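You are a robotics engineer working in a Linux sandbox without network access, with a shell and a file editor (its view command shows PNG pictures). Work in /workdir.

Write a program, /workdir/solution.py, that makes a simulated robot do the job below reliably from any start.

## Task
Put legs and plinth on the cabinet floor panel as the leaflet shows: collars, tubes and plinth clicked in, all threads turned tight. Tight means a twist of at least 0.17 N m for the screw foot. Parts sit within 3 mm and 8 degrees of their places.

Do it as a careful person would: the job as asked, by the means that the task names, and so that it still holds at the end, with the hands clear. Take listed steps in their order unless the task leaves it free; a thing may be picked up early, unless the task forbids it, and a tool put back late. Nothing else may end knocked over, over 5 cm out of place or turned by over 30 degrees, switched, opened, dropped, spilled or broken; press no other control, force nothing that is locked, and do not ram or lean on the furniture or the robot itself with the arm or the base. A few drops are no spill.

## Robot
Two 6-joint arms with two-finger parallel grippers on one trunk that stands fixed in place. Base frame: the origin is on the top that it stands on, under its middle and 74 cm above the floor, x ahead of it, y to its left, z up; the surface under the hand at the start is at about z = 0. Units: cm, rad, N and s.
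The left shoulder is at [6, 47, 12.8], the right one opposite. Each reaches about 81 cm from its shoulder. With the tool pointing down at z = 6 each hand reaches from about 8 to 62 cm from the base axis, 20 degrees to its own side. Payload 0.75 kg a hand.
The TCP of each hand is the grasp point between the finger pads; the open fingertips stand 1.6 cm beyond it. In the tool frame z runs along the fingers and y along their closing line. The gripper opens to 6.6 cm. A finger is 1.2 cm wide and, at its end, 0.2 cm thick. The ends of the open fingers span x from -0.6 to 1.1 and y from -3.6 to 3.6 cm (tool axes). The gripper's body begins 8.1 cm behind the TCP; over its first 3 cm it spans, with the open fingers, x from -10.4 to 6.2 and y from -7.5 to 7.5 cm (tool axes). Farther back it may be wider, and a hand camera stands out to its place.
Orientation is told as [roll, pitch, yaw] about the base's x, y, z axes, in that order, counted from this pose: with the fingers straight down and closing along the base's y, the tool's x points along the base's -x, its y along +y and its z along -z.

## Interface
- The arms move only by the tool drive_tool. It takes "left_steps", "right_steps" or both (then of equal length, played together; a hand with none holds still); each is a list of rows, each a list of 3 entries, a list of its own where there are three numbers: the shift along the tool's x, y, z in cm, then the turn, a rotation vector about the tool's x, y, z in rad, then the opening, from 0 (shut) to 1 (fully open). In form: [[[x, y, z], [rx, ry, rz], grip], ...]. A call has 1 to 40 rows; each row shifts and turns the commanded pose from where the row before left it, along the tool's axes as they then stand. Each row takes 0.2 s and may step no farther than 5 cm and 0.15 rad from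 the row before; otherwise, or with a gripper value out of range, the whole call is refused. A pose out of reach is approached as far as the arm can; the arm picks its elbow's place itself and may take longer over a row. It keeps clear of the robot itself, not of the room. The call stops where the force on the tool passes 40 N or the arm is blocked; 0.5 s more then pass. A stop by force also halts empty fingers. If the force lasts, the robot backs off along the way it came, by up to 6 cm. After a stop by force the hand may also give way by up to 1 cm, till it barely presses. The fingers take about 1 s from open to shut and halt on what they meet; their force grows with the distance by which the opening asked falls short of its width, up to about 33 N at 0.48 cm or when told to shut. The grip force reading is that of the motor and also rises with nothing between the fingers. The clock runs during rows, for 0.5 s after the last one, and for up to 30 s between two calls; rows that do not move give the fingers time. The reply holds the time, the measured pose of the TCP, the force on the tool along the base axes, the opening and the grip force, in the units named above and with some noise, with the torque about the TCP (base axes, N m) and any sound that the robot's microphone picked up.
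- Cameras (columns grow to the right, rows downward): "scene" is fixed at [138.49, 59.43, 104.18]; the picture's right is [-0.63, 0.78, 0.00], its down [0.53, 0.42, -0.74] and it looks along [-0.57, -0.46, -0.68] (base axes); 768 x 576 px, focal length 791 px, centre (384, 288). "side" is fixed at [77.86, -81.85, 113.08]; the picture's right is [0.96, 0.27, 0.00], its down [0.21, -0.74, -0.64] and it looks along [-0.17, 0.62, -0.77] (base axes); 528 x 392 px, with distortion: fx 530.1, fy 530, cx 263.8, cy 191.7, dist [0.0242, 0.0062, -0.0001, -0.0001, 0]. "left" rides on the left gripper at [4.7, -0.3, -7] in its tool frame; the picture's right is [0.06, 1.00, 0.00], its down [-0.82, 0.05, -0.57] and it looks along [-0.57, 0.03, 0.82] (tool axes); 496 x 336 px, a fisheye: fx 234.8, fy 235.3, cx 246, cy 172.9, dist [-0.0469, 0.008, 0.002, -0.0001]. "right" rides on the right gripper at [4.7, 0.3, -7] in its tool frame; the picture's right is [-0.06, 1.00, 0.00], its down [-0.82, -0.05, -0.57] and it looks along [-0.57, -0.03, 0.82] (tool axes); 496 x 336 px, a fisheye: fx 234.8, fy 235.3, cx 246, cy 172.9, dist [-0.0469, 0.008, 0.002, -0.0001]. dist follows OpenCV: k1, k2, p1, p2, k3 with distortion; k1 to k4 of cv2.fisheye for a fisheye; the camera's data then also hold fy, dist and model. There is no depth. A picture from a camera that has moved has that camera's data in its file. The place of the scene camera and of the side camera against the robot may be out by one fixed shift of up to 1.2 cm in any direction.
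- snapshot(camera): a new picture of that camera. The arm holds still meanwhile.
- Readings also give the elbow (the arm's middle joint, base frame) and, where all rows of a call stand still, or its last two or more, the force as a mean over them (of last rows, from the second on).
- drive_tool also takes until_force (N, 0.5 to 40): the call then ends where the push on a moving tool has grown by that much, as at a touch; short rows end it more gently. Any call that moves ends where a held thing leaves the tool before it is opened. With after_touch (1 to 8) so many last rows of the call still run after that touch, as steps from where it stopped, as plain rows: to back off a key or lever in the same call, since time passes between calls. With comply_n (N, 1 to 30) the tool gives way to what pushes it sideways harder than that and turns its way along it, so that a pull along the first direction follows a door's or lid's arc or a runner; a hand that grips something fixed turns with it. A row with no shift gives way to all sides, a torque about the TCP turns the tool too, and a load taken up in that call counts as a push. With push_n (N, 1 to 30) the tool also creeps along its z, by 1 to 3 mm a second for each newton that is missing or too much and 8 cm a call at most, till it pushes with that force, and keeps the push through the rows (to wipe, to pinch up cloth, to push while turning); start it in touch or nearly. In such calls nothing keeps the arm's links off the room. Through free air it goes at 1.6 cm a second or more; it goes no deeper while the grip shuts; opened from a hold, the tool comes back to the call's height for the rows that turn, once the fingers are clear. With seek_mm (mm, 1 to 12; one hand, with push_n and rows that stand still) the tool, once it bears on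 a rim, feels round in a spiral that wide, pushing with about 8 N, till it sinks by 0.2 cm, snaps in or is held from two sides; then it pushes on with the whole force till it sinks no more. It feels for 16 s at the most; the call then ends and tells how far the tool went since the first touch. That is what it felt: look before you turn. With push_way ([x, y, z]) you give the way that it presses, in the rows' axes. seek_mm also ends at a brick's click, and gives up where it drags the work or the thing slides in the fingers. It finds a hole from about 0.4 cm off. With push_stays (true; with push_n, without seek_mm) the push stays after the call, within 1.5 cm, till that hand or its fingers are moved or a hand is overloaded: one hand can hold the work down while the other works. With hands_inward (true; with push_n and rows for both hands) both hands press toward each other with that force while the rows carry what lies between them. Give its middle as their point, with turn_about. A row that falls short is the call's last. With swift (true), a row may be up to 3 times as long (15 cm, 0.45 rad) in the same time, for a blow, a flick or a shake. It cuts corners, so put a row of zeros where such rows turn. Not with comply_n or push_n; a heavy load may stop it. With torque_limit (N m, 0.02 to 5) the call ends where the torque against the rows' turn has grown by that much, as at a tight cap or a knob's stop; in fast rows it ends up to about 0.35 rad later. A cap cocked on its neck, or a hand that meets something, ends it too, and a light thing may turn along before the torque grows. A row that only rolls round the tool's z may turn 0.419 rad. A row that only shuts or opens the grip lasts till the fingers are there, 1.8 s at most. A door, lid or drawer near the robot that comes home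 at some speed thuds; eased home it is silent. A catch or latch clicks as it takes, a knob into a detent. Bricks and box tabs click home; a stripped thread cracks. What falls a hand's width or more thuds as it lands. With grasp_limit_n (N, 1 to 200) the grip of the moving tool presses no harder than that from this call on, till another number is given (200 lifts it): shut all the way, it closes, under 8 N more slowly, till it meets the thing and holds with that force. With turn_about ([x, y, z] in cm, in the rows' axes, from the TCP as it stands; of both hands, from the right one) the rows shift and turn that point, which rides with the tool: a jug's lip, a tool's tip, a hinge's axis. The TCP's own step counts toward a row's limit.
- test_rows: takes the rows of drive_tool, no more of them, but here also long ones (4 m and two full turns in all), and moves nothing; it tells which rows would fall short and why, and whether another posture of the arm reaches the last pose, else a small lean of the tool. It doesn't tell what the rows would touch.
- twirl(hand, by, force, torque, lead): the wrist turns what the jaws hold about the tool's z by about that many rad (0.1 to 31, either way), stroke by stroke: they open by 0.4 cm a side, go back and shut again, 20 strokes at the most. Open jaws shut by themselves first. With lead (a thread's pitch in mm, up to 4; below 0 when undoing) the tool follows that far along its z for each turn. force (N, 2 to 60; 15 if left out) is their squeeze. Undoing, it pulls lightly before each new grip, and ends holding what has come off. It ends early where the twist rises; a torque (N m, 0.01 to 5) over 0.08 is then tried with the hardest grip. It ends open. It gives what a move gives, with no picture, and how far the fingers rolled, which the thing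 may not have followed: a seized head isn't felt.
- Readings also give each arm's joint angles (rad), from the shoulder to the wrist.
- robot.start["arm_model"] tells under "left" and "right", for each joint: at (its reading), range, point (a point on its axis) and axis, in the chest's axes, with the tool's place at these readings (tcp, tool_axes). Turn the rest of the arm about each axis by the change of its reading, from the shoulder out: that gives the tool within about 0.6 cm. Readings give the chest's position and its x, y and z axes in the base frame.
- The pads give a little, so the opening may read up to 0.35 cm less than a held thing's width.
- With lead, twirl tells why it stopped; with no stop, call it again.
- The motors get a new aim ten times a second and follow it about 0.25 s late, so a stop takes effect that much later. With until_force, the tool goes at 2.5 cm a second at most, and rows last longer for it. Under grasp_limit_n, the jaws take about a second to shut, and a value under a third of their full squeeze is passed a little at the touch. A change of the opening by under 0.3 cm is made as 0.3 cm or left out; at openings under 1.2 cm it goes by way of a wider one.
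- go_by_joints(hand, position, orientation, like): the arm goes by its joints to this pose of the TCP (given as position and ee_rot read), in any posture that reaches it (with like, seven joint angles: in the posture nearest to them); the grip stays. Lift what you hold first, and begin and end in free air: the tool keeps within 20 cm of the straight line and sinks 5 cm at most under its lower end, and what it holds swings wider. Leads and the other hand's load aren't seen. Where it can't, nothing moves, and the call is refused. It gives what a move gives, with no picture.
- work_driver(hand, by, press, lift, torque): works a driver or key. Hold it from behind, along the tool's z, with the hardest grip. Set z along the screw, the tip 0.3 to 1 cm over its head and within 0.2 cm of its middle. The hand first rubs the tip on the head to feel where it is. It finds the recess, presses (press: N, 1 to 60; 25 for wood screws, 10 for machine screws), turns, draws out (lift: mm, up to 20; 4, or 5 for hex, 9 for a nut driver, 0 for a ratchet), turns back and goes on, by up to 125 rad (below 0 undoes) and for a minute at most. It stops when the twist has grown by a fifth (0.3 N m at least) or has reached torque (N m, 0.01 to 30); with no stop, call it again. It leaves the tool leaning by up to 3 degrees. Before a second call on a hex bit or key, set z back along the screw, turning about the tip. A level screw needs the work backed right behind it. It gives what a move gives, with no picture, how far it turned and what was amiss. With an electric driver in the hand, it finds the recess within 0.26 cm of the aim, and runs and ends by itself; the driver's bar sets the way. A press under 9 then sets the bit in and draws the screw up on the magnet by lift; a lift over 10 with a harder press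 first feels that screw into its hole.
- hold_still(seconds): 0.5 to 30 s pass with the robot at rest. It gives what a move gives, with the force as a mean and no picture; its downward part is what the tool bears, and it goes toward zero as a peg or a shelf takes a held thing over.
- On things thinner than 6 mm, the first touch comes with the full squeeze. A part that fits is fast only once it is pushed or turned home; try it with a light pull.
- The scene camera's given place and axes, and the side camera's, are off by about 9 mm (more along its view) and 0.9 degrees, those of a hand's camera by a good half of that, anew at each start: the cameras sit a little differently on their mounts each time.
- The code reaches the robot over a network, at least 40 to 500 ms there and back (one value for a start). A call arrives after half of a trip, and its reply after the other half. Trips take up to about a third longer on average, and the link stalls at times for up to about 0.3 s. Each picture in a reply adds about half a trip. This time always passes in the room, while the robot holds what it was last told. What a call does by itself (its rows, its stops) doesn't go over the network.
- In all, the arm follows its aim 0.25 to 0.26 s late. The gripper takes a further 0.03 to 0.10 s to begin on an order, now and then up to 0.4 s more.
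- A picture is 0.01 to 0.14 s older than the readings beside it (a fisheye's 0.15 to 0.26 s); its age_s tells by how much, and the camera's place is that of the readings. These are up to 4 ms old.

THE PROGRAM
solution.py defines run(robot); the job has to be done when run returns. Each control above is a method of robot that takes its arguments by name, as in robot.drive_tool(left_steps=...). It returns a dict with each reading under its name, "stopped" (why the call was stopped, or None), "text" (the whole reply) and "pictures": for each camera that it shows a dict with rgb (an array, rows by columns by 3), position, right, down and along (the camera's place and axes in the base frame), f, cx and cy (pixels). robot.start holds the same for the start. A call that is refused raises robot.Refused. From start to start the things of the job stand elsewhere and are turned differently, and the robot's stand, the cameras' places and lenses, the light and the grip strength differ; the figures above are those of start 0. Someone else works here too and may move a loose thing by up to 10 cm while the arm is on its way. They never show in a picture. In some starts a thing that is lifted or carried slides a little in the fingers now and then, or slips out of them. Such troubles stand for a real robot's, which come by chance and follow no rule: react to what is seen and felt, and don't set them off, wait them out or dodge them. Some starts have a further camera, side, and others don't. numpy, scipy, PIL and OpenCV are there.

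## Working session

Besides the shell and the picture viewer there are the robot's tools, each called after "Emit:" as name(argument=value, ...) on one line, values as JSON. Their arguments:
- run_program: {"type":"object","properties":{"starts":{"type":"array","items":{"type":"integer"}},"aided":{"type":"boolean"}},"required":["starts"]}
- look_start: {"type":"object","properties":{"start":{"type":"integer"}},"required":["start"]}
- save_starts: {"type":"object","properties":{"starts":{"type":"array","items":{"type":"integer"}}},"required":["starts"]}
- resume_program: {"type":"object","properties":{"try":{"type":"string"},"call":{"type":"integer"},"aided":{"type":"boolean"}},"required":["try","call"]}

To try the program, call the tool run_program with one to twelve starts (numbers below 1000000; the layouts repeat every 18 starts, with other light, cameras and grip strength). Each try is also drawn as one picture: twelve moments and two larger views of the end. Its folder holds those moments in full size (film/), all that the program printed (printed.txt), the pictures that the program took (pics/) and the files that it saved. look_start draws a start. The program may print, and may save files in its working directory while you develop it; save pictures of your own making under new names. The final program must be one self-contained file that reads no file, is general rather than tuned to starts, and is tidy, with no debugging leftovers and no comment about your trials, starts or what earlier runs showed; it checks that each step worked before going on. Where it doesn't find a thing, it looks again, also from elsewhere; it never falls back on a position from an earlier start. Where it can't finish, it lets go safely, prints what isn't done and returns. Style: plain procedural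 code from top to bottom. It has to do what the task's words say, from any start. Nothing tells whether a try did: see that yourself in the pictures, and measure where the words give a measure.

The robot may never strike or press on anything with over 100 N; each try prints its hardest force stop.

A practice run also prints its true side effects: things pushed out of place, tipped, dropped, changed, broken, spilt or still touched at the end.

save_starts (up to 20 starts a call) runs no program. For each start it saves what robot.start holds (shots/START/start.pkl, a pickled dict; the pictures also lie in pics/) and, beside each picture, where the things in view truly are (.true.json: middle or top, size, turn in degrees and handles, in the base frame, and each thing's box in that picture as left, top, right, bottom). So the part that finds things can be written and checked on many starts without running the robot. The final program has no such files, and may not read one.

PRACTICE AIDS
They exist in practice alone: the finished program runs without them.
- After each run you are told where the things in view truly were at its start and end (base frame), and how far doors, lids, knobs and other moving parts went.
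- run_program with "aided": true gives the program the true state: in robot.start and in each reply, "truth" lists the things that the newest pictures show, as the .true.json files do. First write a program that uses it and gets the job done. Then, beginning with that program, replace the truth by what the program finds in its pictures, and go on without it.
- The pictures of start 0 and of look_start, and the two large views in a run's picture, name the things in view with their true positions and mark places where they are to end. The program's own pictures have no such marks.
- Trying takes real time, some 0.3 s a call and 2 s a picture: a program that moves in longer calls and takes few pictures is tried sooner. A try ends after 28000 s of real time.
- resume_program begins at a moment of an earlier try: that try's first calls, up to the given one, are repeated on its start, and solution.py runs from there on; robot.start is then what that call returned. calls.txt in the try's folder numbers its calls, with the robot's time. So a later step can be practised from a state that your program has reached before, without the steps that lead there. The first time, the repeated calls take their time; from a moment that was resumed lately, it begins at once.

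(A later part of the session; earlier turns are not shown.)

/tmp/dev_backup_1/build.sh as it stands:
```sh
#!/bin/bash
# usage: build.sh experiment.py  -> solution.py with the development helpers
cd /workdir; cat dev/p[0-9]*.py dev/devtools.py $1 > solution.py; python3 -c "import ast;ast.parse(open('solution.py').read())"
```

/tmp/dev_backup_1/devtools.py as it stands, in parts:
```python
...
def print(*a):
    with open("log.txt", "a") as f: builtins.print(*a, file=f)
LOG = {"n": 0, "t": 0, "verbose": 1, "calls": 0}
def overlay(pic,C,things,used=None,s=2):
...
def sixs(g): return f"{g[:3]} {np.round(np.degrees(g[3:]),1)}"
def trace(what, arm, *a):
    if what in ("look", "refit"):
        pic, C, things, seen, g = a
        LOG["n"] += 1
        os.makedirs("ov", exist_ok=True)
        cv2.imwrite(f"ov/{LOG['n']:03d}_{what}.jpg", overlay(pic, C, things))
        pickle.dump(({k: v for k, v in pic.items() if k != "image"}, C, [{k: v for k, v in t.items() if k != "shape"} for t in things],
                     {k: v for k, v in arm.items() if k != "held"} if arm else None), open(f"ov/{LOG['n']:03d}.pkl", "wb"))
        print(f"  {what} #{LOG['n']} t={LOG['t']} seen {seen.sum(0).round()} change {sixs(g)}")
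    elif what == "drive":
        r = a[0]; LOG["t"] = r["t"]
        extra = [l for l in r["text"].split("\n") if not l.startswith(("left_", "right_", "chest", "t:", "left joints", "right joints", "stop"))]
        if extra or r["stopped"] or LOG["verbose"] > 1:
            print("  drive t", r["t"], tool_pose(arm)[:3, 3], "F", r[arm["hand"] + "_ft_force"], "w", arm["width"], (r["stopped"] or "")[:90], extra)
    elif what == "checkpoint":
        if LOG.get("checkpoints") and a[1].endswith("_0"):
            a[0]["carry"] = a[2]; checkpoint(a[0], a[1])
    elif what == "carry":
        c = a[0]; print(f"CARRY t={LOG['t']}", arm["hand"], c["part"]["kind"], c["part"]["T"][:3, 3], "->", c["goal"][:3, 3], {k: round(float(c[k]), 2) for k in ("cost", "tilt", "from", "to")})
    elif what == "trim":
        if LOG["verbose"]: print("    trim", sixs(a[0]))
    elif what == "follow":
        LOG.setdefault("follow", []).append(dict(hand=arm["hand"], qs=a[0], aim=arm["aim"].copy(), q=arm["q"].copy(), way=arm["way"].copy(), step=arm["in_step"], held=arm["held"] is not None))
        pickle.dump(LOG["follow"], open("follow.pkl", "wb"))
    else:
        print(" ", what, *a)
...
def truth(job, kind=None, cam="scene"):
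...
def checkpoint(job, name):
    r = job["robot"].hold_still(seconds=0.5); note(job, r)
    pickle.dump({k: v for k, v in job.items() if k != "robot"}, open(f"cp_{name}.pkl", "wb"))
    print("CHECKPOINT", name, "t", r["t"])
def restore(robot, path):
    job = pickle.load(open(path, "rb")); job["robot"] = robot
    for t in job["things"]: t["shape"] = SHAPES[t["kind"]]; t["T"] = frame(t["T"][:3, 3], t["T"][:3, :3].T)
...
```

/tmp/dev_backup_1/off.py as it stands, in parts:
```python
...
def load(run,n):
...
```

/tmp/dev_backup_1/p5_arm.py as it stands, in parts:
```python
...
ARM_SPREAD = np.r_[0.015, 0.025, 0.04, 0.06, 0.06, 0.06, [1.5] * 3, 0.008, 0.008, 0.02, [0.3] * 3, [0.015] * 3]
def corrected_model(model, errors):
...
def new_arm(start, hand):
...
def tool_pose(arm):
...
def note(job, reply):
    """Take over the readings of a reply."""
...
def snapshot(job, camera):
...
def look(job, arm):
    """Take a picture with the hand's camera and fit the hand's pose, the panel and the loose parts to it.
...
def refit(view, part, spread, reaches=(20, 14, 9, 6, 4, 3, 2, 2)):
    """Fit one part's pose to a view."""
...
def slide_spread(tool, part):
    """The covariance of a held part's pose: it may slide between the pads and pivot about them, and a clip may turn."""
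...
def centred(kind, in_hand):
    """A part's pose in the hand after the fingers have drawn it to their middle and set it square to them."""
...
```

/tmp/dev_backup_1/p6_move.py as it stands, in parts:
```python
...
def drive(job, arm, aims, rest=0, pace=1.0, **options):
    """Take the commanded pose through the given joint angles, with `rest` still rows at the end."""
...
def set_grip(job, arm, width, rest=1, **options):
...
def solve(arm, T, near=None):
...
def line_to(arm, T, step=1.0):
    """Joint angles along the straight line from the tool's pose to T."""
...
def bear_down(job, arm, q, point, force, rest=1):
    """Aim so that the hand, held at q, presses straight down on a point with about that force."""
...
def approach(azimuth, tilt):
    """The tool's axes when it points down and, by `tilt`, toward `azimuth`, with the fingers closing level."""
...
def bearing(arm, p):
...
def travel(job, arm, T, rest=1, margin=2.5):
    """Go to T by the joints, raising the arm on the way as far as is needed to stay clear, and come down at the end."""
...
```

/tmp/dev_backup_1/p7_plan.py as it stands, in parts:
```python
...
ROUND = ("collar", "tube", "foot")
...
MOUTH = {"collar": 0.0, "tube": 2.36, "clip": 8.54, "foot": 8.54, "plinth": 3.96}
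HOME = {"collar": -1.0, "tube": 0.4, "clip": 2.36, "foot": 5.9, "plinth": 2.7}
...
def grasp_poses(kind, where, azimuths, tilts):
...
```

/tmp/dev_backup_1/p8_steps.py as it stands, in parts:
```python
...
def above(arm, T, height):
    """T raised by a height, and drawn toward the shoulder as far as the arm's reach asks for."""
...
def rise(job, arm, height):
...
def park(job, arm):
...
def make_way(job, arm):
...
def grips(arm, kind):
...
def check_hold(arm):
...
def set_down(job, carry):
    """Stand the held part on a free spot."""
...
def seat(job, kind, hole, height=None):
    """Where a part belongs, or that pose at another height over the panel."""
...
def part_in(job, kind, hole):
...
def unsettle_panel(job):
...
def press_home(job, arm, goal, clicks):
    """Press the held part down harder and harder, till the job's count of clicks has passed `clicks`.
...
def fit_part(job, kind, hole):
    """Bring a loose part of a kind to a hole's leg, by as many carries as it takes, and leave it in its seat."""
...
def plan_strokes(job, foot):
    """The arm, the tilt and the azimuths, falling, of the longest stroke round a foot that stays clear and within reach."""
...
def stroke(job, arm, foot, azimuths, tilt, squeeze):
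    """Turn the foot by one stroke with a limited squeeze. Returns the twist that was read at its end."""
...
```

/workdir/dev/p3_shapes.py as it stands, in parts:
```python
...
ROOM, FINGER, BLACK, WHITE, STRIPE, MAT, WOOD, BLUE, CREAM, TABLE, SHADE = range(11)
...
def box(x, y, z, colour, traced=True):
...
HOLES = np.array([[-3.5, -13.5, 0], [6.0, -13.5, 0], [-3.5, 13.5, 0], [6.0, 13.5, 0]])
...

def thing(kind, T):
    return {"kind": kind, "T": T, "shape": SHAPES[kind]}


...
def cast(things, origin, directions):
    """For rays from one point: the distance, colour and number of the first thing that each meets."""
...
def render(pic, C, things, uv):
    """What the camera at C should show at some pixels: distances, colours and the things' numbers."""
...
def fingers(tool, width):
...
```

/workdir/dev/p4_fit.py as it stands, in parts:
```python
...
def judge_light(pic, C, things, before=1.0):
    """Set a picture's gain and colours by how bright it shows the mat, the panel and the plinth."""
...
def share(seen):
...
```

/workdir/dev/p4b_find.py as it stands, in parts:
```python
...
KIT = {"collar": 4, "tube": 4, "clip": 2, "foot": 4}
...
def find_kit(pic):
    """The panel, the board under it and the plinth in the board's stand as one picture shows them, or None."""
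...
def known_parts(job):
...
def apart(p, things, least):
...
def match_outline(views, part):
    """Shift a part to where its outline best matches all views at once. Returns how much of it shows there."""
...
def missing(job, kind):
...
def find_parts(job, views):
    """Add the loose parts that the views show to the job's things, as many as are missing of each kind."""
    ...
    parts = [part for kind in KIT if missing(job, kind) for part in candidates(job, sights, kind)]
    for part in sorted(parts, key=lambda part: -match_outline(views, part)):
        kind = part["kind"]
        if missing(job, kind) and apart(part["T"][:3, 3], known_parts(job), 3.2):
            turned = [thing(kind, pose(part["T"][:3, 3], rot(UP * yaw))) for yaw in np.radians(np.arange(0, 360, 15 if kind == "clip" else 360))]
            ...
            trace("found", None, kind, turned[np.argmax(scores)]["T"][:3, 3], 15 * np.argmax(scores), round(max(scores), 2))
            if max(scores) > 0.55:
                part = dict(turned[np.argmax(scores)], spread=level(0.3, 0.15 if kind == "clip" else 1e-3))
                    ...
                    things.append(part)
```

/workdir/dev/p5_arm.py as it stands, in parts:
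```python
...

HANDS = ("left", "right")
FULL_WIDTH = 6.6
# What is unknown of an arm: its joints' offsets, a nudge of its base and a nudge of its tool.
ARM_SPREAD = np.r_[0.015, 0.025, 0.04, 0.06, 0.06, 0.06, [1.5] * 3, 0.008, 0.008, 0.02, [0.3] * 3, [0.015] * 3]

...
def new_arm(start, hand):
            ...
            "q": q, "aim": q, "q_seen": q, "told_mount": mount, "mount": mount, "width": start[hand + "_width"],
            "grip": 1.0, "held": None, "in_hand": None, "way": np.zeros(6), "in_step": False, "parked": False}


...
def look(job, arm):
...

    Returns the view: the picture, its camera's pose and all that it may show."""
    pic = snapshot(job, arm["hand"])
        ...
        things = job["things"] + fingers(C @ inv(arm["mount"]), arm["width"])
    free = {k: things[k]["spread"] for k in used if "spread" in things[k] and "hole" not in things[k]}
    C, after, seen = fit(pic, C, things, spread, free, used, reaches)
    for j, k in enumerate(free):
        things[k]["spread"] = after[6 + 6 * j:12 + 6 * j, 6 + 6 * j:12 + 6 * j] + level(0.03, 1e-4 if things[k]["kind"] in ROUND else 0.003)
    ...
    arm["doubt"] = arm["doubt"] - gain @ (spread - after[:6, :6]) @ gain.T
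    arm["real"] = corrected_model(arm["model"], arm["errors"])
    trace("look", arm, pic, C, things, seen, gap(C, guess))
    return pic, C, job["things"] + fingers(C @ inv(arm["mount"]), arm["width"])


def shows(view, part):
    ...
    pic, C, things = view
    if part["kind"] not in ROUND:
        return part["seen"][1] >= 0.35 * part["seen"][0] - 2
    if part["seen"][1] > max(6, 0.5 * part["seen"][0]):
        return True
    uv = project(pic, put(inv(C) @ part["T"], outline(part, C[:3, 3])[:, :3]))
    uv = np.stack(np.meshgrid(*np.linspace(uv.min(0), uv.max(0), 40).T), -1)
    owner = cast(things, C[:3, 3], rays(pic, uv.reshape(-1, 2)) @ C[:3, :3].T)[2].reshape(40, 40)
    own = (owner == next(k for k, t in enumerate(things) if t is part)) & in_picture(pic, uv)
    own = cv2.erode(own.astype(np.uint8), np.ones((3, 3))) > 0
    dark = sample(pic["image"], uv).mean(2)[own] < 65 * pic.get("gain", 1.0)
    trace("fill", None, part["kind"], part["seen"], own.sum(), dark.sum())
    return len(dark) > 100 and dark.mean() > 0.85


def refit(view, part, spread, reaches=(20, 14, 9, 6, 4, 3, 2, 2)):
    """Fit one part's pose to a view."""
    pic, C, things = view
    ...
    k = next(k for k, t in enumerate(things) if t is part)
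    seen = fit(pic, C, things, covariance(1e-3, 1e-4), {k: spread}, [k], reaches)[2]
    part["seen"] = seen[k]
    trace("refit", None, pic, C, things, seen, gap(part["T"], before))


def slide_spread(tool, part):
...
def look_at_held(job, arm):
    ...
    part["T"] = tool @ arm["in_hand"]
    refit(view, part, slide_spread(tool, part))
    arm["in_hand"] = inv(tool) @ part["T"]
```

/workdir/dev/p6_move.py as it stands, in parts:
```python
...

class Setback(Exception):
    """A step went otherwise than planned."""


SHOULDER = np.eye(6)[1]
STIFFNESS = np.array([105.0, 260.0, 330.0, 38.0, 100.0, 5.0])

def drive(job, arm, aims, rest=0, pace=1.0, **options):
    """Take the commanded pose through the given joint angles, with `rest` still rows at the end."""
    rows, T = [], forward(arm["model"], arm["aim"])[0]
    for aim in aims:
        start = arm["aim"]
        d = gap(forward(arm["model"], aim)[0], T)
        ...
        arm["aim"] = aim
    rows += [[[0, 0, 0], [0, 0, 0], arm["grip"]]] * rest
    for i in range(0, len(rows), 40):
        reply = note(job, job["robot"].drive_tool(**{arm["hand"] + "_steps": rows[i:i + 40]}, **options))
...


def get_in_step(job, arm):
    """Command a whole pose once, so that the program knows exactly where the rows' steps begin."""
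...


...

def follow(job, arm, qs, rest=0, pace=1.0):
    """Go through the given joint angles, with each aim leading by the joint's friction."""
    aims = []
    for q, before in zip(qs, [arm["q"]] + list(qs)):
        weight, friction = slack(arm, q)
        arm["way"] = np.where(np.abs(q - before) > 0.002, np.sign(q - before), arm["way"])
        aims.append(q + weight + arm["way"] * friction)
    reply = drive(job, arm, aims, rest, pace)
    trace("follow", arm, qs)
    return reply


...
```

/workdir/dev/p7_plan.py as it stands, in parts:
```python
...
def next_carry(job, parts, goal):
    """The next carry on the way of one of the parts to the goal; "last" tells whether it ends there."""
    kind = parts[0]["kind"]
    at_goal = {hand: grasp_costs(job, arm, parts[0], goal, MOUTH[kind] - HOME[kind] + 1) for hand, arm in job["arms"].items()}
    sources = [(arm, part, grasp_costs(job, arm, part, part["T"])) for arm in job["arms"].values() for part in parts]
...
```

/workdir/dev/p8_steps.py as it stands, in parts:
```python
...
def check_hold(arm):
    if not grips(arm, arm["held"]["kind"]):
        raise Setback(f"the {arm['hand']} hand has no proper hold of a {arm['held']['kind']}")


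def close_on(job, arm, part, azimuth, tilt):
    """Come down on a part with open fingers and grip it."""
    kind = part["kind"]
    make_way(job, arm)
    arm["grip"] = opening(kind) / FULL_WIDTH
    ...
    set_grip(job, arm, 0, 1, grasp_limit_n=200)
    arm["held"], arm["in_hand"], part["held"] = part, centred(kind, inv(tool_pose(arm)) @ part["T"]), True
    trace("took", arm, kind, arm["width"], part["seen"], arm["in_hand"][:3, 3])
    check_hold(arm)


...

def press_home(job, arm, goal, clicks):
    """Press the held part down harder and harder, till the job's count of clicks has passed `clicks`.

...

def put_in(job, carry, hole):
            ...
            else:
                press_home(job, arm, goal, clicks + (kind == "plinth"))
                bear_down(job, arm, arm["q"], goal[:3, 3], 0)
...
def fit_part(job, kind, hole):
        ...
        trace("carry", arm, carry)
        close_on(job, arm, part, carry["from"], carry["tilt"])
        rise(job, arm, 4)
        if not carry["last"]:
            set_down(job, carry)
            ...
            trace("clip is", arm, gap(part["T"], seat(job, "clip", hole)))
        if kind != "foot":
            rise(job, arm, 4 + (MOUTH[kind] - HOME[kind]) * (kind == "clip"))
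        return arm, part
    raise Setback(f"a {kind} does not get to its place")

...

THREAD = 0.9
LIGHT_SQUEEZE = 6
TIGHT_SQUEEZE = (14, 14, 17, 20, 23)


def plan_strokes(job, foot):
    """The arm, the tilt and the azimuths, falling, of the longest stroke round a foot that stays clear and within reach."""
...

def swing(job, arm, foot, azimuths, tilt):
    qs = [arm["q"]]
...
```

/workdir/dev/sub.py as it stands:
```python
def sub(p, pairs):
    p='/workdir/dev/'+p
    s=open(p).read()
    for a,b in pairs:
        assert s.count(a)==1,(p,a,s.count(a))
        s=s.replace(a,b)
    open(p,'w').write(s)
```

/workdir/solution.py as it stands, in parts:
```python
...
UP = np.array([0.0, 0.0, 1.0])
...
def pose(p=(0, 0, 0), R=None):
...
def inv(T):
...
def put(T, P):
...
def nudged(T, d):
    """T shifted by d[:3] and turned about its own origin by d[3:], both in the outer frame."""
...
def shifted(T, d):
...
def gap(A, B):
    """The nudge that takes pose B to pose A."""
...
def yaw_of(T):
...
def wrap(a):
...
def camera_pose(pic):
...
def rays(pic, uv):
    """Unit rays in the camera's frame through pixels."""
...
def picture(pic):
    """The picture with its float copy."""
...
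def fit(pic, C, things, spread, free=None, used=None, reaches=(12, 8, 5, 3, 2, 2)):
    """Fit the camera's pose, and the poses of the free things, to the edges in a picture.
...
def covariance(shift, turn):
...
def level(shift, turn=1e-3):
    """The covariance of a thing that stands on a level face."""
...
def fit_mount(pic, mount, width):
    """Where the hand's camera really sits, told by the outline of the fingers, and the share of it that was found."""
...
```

```bash
cd /workdir/dev; python3 - <<'E'
from sub import sub
sub('p4b_find.py',[('''    for part in sorted(parts, key=lambda part: -match_outline(views, part)):
        kind = part["kind"]
        if missing(job, kind) and apart(''','''    for score, part in sorted(((match_outline(views, part), part) for part in parts), key=lambda pair: -pair[0]):
        kind = part["kind"]
        if score > 0.3 and missing(job, kind) and apart('''),
('''max(scores) > 0.55''','''max(scores) > 0.52''')])
sub('p5_arm.py',[
('''[1.5] * 3, 0.008''','''2.0, 2.0, 1.5, 0.008'''),
('''"in_step": False, "parked": False}''','''"in_step": False, "parked": False,
            "gain": 1.0, "carry": None}'''),
('''    Returns the view: the picture, its camera's pose and all that it may show."""''','''    Returns the view: the picture, its camera's pose and all that it may show."""'''),
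('''    free = {k: things[k]["spread"] for k in used if "spread" in things[k] and "hole" not in things[k]}
    C, after, seen = fit(pic, C, things, spread, free, used, reaches)
''','''    judge_light(pic, C, things, arm["gain"])
    free = {k: things[k]["spread"] for k in used if "spread" in things[k] and "hole" not in things[k]}
    C, after, seen = fit(pic, C, things, spread, free, used, reaches)
    trace("look", arm, pic, C, things, seen, gap(C, guess))
    if share(seen) < 0.33:
        arm["doubt"] += np.diag(ARM_SPREAD ** 2) / 4
        raise Setback(f"the {arm['hand']} hand's picture does not match the kit")
'''),
('''    arm["real"] = corrected_model(arm["model"], arm["errors"])
    trace("look", arm, pic, C, things, seen, gap(C, guess))
    return pic, C, job["things"] + fingers(C @ inv(arm["mount"]), arm["width"])
''','''    arm["real"], arm["gain"] = corrected_model(arm["model"], arm["errors"]), pic["gain"]
    return pic, C, job["things"] + fingers(C @ inv(arm["mount"]), arm["width"])


def look_from_afar(job, camera):
    """Take a picture with a fixed camera and fit that camera's pose and the panel's to it. Returns the view."""
    pic, things = snapshot(job, camera), list(job["things"])
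    judge_light(pic, camera_pose(pic), things)
    used = [k for k, t in enumerate(things) if not t.get("held")]
    C, _, seen = fit(pic, camera_pose(pic), things, covariance(2, 0.025), {0: job["panel"]["spread"]}, used, (24, 16, 12, 8, 5, 3, 2, 2))
    trace("look", None, pic, C, things, seen, gap(C, camera_pose(pic)))
    judge_light(pic, C, things)
    return pic, C, things
'''),
('''    if part["kind"] not in ROUND:
        return part["seen"][1] >= 0.35 * part["seen"][0] - 2
    if part["seen"][1] > max(6, 0.5 * part["seen"][0]):
        return True
''','''    trace("shows", None, part["kind"], part["seen"])
    if part["kind"] not in ROUND:
        return part["seen"][1] >= 0.3 * part["seen"][0] - 2
    if part["seen"][1] > max(6, 0.5 * part["seen"][0]):
        return True
'''),
('''    owner = cast(things, C[:3, 3], rays(pic, uv.reshape(-1, 2)) @ C[:3, :3].T)[2].reshape(40, 40)
    own = (owner == next''','''    own = (render(pic, C, things, uv)[2] == next'''),
('''< 65 * pic.get("gain", 1.0)''','''< 72 * pic["gain"].mean()'''),
('''    return len(dark) > 100 and dark.mean() > 0.85''','''    return len(dark) > 100 and dark.mean() > 0.8'''),
('''    """Fit one part's pose to a view."""''','''    """Fit one part's pose to a view. Returns the covariance of that pose."""'''),
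('''    seen = fit(pic, C, things, covariance(1e-3, 1e-4), {k: spread}, [k], reaches)[2]
''','''    _, after, seen = fit(pic, C, things, covariance(1e-3, 1e-4), {k: spread}, [k], reaches)
'''),
('''gap(part["T"], before))
''','''gap(part["T"], before))
    return after[6:, 6:]
'''),
('''    refit(view, part, slide_spread(tool, part))
''','''    spread = refit(view, part, slide_spread(tool, part))
    if part["kind"] == "plinth":
        refit(look_from_afar(job, "scene"), part, spread + covariance(0.01, 1e-4), (5, 3, 2, 2))
'''),
])
sub('p6_move.py',[('''def drive(job, arm, aims, rest=0, pace=1.0, **options):
    """Take the commanded pose through the given joint angles, with `rest` still rows at the end."""
''','''def rows_through(arm, aims, rest=0, pace=1.0):
    """The rows that take the commanded pose through the given joint angles, with `rest` still rows at the end."""
'''),
('''    rows += [[[0, 0, 0], [0, 0, 0], arm["grip"]]] * rest
    for i''','''    return rows + [[[0, 0, 0], [0, 0, 0], arm["grip"]]] * rest


def play(job, arm, rows, **options):
    for i'''),
('''def get_in_step(''','''def drive(job, arm, aims, rest=0, pace=1.0, **options):
    return play(job, arm, rows_through(arm, aims, rest, pace), **options)


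def get_in_step('''),
('''def follow(job, arm, qs, rest=0, pace=1.0):
    """Go through the given joint angles, with each aim leading by the joint's friction."""
    aims = []
    for q, before in zip(qs, [arm["q"]] + list(qs)):
''','''def leading_aims(arm, qs):
    """The aims for going from the first of the given joint angles through the others, each leading by the joint's friction."""
    aims = []
    for before, q in zip(qs, qs[1:]):
'''),
('''    reply = drive(job, arm, aims, rest, pace)
    trace("follow", arm, qs)
    return reply
''','''    return aims


def follow(job, arm, qs, rest=0):
    return drive(job, arm, leading_aims(arm, [arm["q"]] + qs), rest)
'''),
('''class Setback(Exception):
    """A step went otherwise than planned."""


''','')])
sub('p5_arm.py',[('''HANDS = ("left", "right")''','''class Setback(Exception):
    """A step went otherwise than planned."""


HANDS = ("left", "right")''')])
s=open('p8_steps.py').read()
s=s[:s.index('def swing(')]+'''def turn(job, arm, foot, poses, squeezes):
    """Make a stroke through the tool's poses with each squeeze, from and back to their middle; no squeeze is an idle stroke.

    Returns the twist that was read at the end of each."""
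    middle, qs, twists = len(poses) // 2, [arm["q"]] * len(poses), []
    for order in (range(middle, -1, -1), range(middle, len(poses))):
        q = arm["q"]
        for i in order:
            qs[i] = q = solve(arm, poses[i], q)
    back = [arm["q"]] + qs[middle::-1]
    for squeeze in squeezes:
        rows = swing(arm, back, 1.0) + swing(arm, qs, float(squeeze == 0))
        reply = play(job, arm, rows + rows_through(arm, [], 1), grasp_limit_n=max(squeeze, 1))
        trace("stroke", arm, squeeze, arm["width"], reply[arm["hand"] + "_moment"], gap(poses[-1], tool_pose(arm))[:3])
        if reply["stopped"] or (squeeze and not grips(arm, "foot")):
            raise Setback("the fingers have no hold of a foot")
        twists.append(reply[arm["hand"] + "_moment"][2])
        back = qs[::-1]
    play(job, arm, swing(arm, qs[middle:][::-1], 1.0) + rows_through(arm, [], 1))
    return twists


def swing(arm, qs, grip):
    """The rows that set the grip and then go through the given joint angles."""
    arm["grip"] = grip
    return rows_through(arm, [], 1) + rows_through(arm, leading_aims(arm, qs), 0, 1.3)


def stroke_poses(job, foot, azimuths, tilt, lower):
    """The tool's poses round a foot, drawn a little toward where its leg first stood, so that the panel does not creep."""
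    pull = (put(job["panel_at_first"], HOLES[foot["hole"]]) - foot["T"][:3, 3]) * [1, 1, 0]
    pull *= min(1, 0.35 / (np.linalg.norm(pull) + 1e-9))
    return grasp_poses("foot", shifted(foot["T"], pull - (0.15 + lower) * UP), azimuths, tilt)


def height_left(job, arm, foot, fall=0.0):
    """Look at a foot in its tube, which may have sunk by about `fall`: how far it still has to go down."""
    unsettle_panel(job)
    foot["T"] = shifted(foot["T"], -0.7 * fall * UP)
    refit(look(job, arm), foot, covariance([0.03, 0.03, 0.25], 1e-3), (14, 9, 6, 4, 3, 2, 2))
    home = seat(job, "foot", foot["hole"])[:3, 3]
    foot["T"] = pose(np.r_[home[:2], foot["T"][2, 3]], foot["T"][:3, :3])
    trace("height", arm, round(foot["T"][2, 3] - home[2], 3), "panel", job["panel"]["T"][:2, 3] - job["panel_at_first"][:2, 3], round(np.degrees(yaw_of(job["panel"]["T"]) - yaw_of(job["panel_at_first"])), 1))
    return foot["T"][2, 3] - home[2]


def screw_down(job, foot):
    """Run a foot down its thread with a light squeeze, then tighten it by short strokes under which the fingers slip."""
    arm, tilt, azimuths = plan_strokes(job, foot)
    trace("strokes", arm, arm["hand"], tilt, wrap(azimuths[[0, -1]] + yaw_of(foot["T"])))
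    middle = len(azimuths) // 2
    make_way(job, arm)
    arm["grip"] = 1.0
    travel(job, arm, above(arm, grasp_poses("foot", foot["T"], azimuths[middle], tilt), 3))
    height = height_left(job, arm, foot)
    follow(job, arm, line_to(arm, stroke_poses(job, foot, azimuths[middle], tilt, 0)))
    fall = PITCH * (azimuths[0] - azimuths[-1]) / (2 * np.pi)
    for _ in range(12):
        if height < 0.05:
            break
        count = int(min(height, 0.2) / fall) + 1
        turn(job, arm, foot, stroke_poses(job, foot, azimuths, tilt, count * fall / 2), [LIGHT_SQUEEZE] * count)
        before, height = height, height_left(job, arm, foot, min(count * fall, height))
        if height < 0.25 and before - height < 0.3 * count * fall:
            break
    short = azimuths[max(middle - 3, 0):middle + 3]
    for squeeze in TIGHT_SQUEEZES:
        idle, *twists = turn(job, arm, foot, stroke_poses(job, foot, short, tilt, 0), [0, squeeze, squeeze])
        height = height_left(job, arm, foot)
        trace("tight", arm, squeeze, np.array(twists) - idle)
        if min(twists) - idle > TIGHT and height < 0.25:
            foot["tight"] = True
            return rise(job, arm, 4)
    raise Setback("a foot does not get tight")
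'''
s=s.replace('''THREAD = 0.9
LIGHT_SQUEEZE = 6
TIGHT_SQUEEZE = (14, 14, 17, 20, 23)
''','''THREAD = 0.9
PITCH = 0.3
TIGHT = 0.23
LIGHT_SQUEEZE = 6
TIGHT_SQUEEZES = (14, 14, 14, 17, 17, 20, 23)
''')
open('p8_steps.py','w').write(s)
sub('p8_steps.py',[
('''    if not grips(arm, arm["held"]["kind"]):
        raise Setback(f"the {arm['hand']} hand has no proper hold of a {arm['held']['kind']}")
''','''    if arm["width"] < 0.6:
        raise Setback(f"a {arm['held']['kind']} has slipped out of the {arm['hand']} hand")
'''),
('''def close_on(job, arm, part, azimuth, tilt):
    """Come down on a part with open fingers and grip it."""
    kind = part["kind"]
''','''def take(job, carry):
    """Come down on a part with open fingers, grip it and lift it."""
    arm, part, azimuth, tilt = carry["arm"], carry["part"], carry["from"], carry["tilt"]
    kind = part["kind"]
'''),
('''    arm["held"], arm["in_hand"], part["held"] = part, centred(kind, inv(tool_pose(arm)) @ part["T"]), True
    trace("took", arm, kind, arm["width"], part["seen"], arm["in_hand"][:3, 3])
    check_hold(arm)
''','''    if not grips(arm, kind):
        raise Setback(f"the {arm['hand']} hand has no proper hold of a {kind}")
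    arm["held"], arm["in_hand"], part["held"] = part, centred(kind, inv(tool_pose(arm)) @ part["T"]), True
    arm["carry"] = dict(carry, goal=part["T"], to=azimuth)
    trace("took", arm, kind, arm["width"], part["seen"], arm["in_hand"][:3, 3])
    rise(job, arm, 4)
    check_hold(arm)
'''),
('''        close_on(job, arm, part, carry["from"], carry["tilt"])
        rise(job, arm, 4)
''','''        take(job, carry)
'''),
('''press_home(job, arm, goal, clicks + (kind == "plinth"))''','''press_home(job, arm, goal, clicks)'''),
('''        if kind != "foot":
            rise(job, arm, 4 + (MOUTH[kind] - HOME[kind]) * (kind == "clip"))
        return arm, part
''','''        return rise(job, arm, 4 + (MOUTH[kind] - HOME[kind]) * (kind == "clip"))
'''),
])
sub('p8_steps.py',[('def turn(job, arm, foot, poses, squeezes):','def turn(job, arm, poses, squeezes):'),
('turn(job, arm, foot, stroke_poses(job, foot, azimuths','turn(job, arm, stroke_poses(job, foot, azimuths'),
('turn(job, arm, foot, stroke_poses(job, foot, short','turn(job, arm, stroke_poses(job, foot, short')])
E
sed -i 's/"carry": None}/"way_back": None}/' p5_arm.py; sed -i 's/arm\["carry"\] = dict/arm["way_back"] = dict/' p8_steps.py
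cat > p9_job.py <<'E'


# ---------------------------------------------------------------- the job

# The leaflet's steps; within a step the holes come in the order that leaves the hands most room.
STEPS = ([("collar", hole) for hole in (3, 2, 1, 0)] + [("tube", hole) for hole in (3, 1, 2, 0)] + [("clip", hole) for hole in (0, 2)]
         + [("foot", hole) for hole in (1, 0, 3, 2)] + [("plinth", 0)])
# Rounds of places over a hand's own half of the board, and tilts, to look from.
LOOKOUTS = [[((-6, 12, 17), 0.45), ((-7, 32, 19), 0.42)], [((-12, 21, 18), 0.6), ((-1, 26, 17), 0.35)], [((-17, 12, 18), 0.2), ((-15, 36, 18), 0.3)]]


def fixed_cameras(job):
    return [camera for camera in job["robot"].start["pictures"] if camera not in HANDS]


def measure_mounts(job):
    """Find where each hand's camera sits; where the fingers do not stand out from the room, try against another background."""
    for hand, arm in job["arms"].items():
        fits = [fit_mount(picture(job["robot"].start["pictures"][hand]), arm["told_mount"], arm["width"])]
        if fits[0][1] < 0.7:
            park(job, arm)
            fits.append(fit_mount(snapshot(job, hand), arm["told_mount"], arm["width"]))
        arm["mount"] = max(fits, key=lambda f: f[1])[0]
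        trace("mount", arm, [round(f[1], 2) for f in fits])


def locate_kit(job):
    """Find the board with the panel and the plinth: by a fixed camera, or else by any camera once the arms are out of the way."""
    for n, camera in enumerate(fixed_cameras(job) * 2 + list(HANDS)):
        if n == len(fixed_cameras(job)):
            for arm in job["arms"].values():
                park(job, arm)
        things = find_kit(snapshot(job, camera))
        if things:
            job["things"], (job["panel"], job["board"], job["plinth"]) = things, things
            job["panel"]["spread"], job["plinth"]["spread"], job["panel_at_first"] = level(0.2, 0.01), level(0.2, 0.005), things[0]["T"]
            job["kept_clear"] = [{"kind": "leaflet", "T": job["board"]["T"], "shape": LEAFLET_ROOM}]
            return
    raise Setback("the panel is not to be seen")


def look_over(job, arm, lookouts):
    """The views of a hand's camera from some places over its half of the board."""
    board, views = job["board"]["T"], []
    side = np.sign(put(inv(board), arm["model"]["points"][1])[1])
    make_way(job, arm)
    arm["grip"] = 1.0
    for place, tilt in lookouts:
        p = put(board, np.array(place) * [1, side, 1])
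        travel(job, arm, above(arm, pose(p, approach(bearing(arm, p), tilt)), 0), 3)
        try:
            views.append(look(job, arm))
        except Setback as trouble:
            print(f"Looking from elsewhere, as {trouble}.")
    park(job, arm)
    return views


def survey(job):
    """Find all loose parts afresh, from more and more places for as long as one is missing."""
    job["things"] = [t for t in job["things"] if t["kind"] not in KIT or "hole" in t]
    job["panel"]["spread"] = level(1.0, 0.04)
    views = []
    for lookouts in LOOKOUTS:
        look_from_afar(job, "scene")
        views += [view for arm in job["arms"].values() for view in look_over(job, arm, lookouts)]
        views += [look_from_afar(job, camera) for camera in fixed_cameras(job)[:1 if lookouts is LOOKOUTS[0] else None]]
        find_parts(job, views)
        if not any(missing(job, kind) for kind in KIT):
            return


def get_clear(job):
    """Put back what a hand still holds, and take both hands up and away."""
    for arm in job["arms"].values():
        if arm["parked"]:
            continue
        if arm["held"] is not None and arm["width"] > 0.6:
            try:
                rise(job, arm, max(1, job["panel"]["T"][2, 3] + 11 - arm["held"]["T"][2, 3]) if arm["held"]["kind"] != "plinth" else 3)
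                set_down(job, arm["way_back"])
            except Setback as trouble:
                print(f"Letting go here, as {trouble}.")
        if arm["held"] is not None:
            arm["held"]["held"], arm["held"] = False, None
        if arm["grip"] == 0 and arm["width"] > 0.6:
            set_grip(job, arm, arm["width"] + 1.8)
        rise(job, arm, max(1, 17 - tool_pose(arm)[2, 3]))
        park(job, arm)


def is_done(job, kind, hole):
    part = part_in(job, kind, hole)
    return part is not None and (kind != "foot" or "tight" in part)


def do_step(job, kind, hole):
    """Carry out one step; after a setback, get clear, look at everything again and have another go."""
    for attempt in range(5):
        try:
            if attempt or not known_parts(job):
                get_clear(job)
                survey(job)
            if part_in(job, kind, hole) is None:
                trace("step", None, job, f"{kind}{hole}")
                fit_part(job, kind, hole)
            if kind == "foot":
                screw_down(job, part_in(job, kind, hole))
            return
        except (Setback, job["robot"].Refused) as trouble:
            print(f"Setback: {trouble}.")
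    raise Setback(f"a {kind} could not be fitted")


def run(robot):
    job = {"robot": robot, "snaps": 0, "things": [], "kept_clear": [], "arms": {hand: new_arm(robot.start, hand) for hand in HANDS}}
    try:
        locate_kit(job)
        measure_mounts(job)
        for kind, hole in STEPS:
            do_step(job, kind, hole)
    except Setback as trouble:
        print(f"Stopping, as {trouble}.")
    get_clear(job)
    undone = [kind if kind == "plinth" else f"{kind} {hole + 1}" for kind, hole in STEPS if not is_done(job, kind, hole)]
    print("Not done: " + ", ".join(undone) + "." if undone else "Legs and plinth are fitted.")
E
python3 - <<'E'
import sys; sys.path.insert(0,'/workdir/dev')
from sub import sub
sub('p3_shapes.py',[('''def thing(kind, T):''','''# The leaflet stands beyond the board's plinth side; the hands keep out of these steps of room.
LEAFLET_ROOM = [box((-55, x), (-26, 26), (-3, z), ROOM) for x, z in ((-24.5, 6), (-30, 15), (-36, 24))]


def thing(kind, T):''')])
sub('p7_plan.py',[('''    kind = parts[0]["kind"]
''','''    if not parts:
        raise Setback("a part is not to be found")
    kind = parts[0]["kind"]
''')])
sub('p9_job.py',[('''            if attempt or not known_parts(job):
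                get_clear(job)
                survey(job)
''','''            if attempt:
                get_clear(job)
            if attempt or not known_parts(job):
                survey(job)
''')])
sub('devtools.py',[('''    elif what == "follow":
        LOG.setdefault("follow", []).append(dict(hand=arm["hand"], qs=a[0], aim=arm["aim"].copy(), q=arm["q"].copy(), way=arm["way"].copy(), step=arm["in_step"], held=arm["held"] is not None))
        pickle.dump(LOG["follow"], open("follow.pkl", "wb"))
''','''    elif what == "step":
        checkpoint(a[0], "before_" + a[1])
'''),
('''        print(f"  {what} #{LOG['n']} t={LOG['t']} seen {seen.sum(0).round()} change {sixs(g)}")''','''        print(f"  {what} #{LOG['n']} t={LOG['t']} seen {seen.sum(0).round()} change {sixs(g)} gain {pic['gain'].mean():.2f}")'''),
('''    r = job["robot"].hold_still(seconds=0.5); note(job, r)
    pickle.dump({k: v for k, v in job.items() if k != "robot"}, open(f"cp_{name}.pkl", "wb"))
    print("CHECKPOINT", name, "t", r["t"])
''','''    r = job["robot"].hold_still(seconds=0.5); note(job, r)
    while os.path.exists(f"cp_{name}.pkl"): name += "x"
    pickle.dump({k: v for k, v in job.items() if k != "robot"}, open(f"cp_{name}.pkl", "wb"))
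    print("CHECKPOINT", name, "t", r["t"])
'''),
('''LOG = {"n": 0,''','''LOG = {"checkpoints": True, "n": 0,''')])
E
cat > e11.py <<'E'
_clear = get_clear
def get_clear(job):
    truth_moved(job); _clear(job)
def truth_moved(job):
    r = job["robot"].snapshot(camera="scene")
    LOG["n"] += 1; cv2.imwrite(f"ov/{LOG['n']:03d}_setback.jpg", r["pictures"]["scene"]["rgb"][..., ::-1])
    print("   TRUTH", "; ".join(f"{t['name'].split()[-1]} {t['centre']} y{t['yaw']:.0f}" + (f" TILT {t['tilt']}" if t["tilt"] else "") for t in r.get("truth", [])))
_let_go = let_go
def let_go(job, arm):
    if arm["held"]["kind"] == "plinth" and arm["held"]["T"][2, 3] > 5:
        q = arm["q"]; rise(job, arm, 1.2); truth(job, "plinth"); follow(job, arm, [q], 1); bear_down(job, arm, q, arm["held"]["T"][:3, 3], 5); truth(job, "plinth")
    _let_go(job, arm)
E
cd ..; dev/build.sh dev/e11.py; python3 -m pyflakes solution.py 2>/dev/null | head; cat > dev/t11.py <<'E'
exec(open('/workdir/dev/off.py').read())
# shares and `shows` on saved looks with the new light handling
import re
rows=[]
for run in ('020_start12','018_start3','018_start4'):
    fs=sorted(glob.glob(f'/workdir/runs/{run}/ov/*_look.jpg'))
    for f in fs[::2]:
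        n=int(f.split('/')[-1][:3]); pic,C,things,arm=load(run,n); judge_light(pic,C,things)
        used=[k for k,t in enumerate(things) if t['kind']!='finger' and not t.get('held')]
        C2,_,seen=fit(pic,C,things,covariance(.1,.003),None,used,(2,2))
        bad=fit(pic,nudged(C,np.r_[1.5,-1.5,0,0,0,.05]),things,covariance(.1,.003),None,used,(8,5,3,2,2))[2]
        rows.append((round(share(seen),2),int(seen[:,0].sum()),round(share(bad),2),round(pic['gain'].mean(),2),run,n))
rows.sort(); print(rows[:12]); print(sorted(r[1] for r in rows)[:10]); print(np.percentile([r[2] for r in rows],[10,50,90,100]), np.percentile([r[3] for r in rows],[0,10,50,90,100]))
E
timeout 500 python3 dev/t11.py | sed 's/np.float64//g'
```

```text
[((0.62), 251, (0.0), (0.9), '020_start12', 3), ((0.63), 222, (0.01), (1.19), '018_start4', 111), ((0.66), 201, (0.04), (0.93), '018_start4', 61), ((0.66), 219, (0.01), (1.07), '020_start12', 17), ((0.66), 227, (0.01), (1.15), '018_start4', 117), ((0.67), 218, (0.1), (1.25), '018_start4', 37), ((0.67), 239, (0.0), (1.12), '018_start3', 94), ((0.68), 211, (0.04), (0.89), '018_start4', 80), ((0.7), 180, (0.07), (1.29), '018_start4', 56), ((0.71), 146, (0.02), (1.19), '018_start4', 51), ((0.71), 281, (0.08), (1.12), '018_start4', 7), ((0.72), 522, (0.08), (0.89), '020_start12', 107)]
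[73, 84, 89, 113, 115, 118, 123, 125, 125, 130]
[0.01 0.07 0.27 0.71] [0.66 0.84 1.05 1.32 1.44]
```

```bash
cd /workdir; ls; ls dev; wc -l dev/p*.py dev/devtools.py dev/e11.py; cat dev/build.sh
```

```text
dev
pics
runs
shots
solution.py
start0
an1.py
an10.py
an11.py
an12.py
an2.py
an3.py
an4.py
an5.py
an6.py
an7.py
an8.py
an9.py
ba.py
build.sh
cp.sh
devtools.py
dv.py
e1.py
e10.py
e11.py
e2.py
e3.py
e4.py
e5.py
e6.py
e7.py
e8.py
e9.py
explore2.py
fing.py
holes0.py
mont.py
off.py
p1_geom.py
p2_kin.py
p3_shapes.py
p4_fit.py
p4b_find.py
p5_arm.py
p6_move.py
p7_plan.py
p8_steps.py
p9_job.py
parts.py
plot.py
seq.py
sub.py
summ.py
t1.py
t10.py
t11.py
t2.py
t3.py
t4.py
t5.py
t6.py
t7.py
t8.py
t9.py
  121 dev/p1_geom.py
   47 dev/p2_kin.py
  196 dev/p3_shapes.py
  188 dev/p4_fit.py
  147 dev/p4b_find.py
  161 dev/p5_arm.py
  182 dev/p6_move.py
  162 dev/p7_plan.py
  325 dev/p8_steps.py
  127 dev/p9_job.py
   37 dev/parts.py
   23 dev/plot.py
  108 dev/devtools.py
   12 dev/e11.py
 1836 total
#!/bin/bash
# usage: build.sh experiment.py  -> solution.py with the development helpers
cd /workdir; cat dev/p[0-9]*.py dev/devtools.py $1 > solution.py; python3 -c "import ast;ast.parse(open('solution.py').read())"
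```

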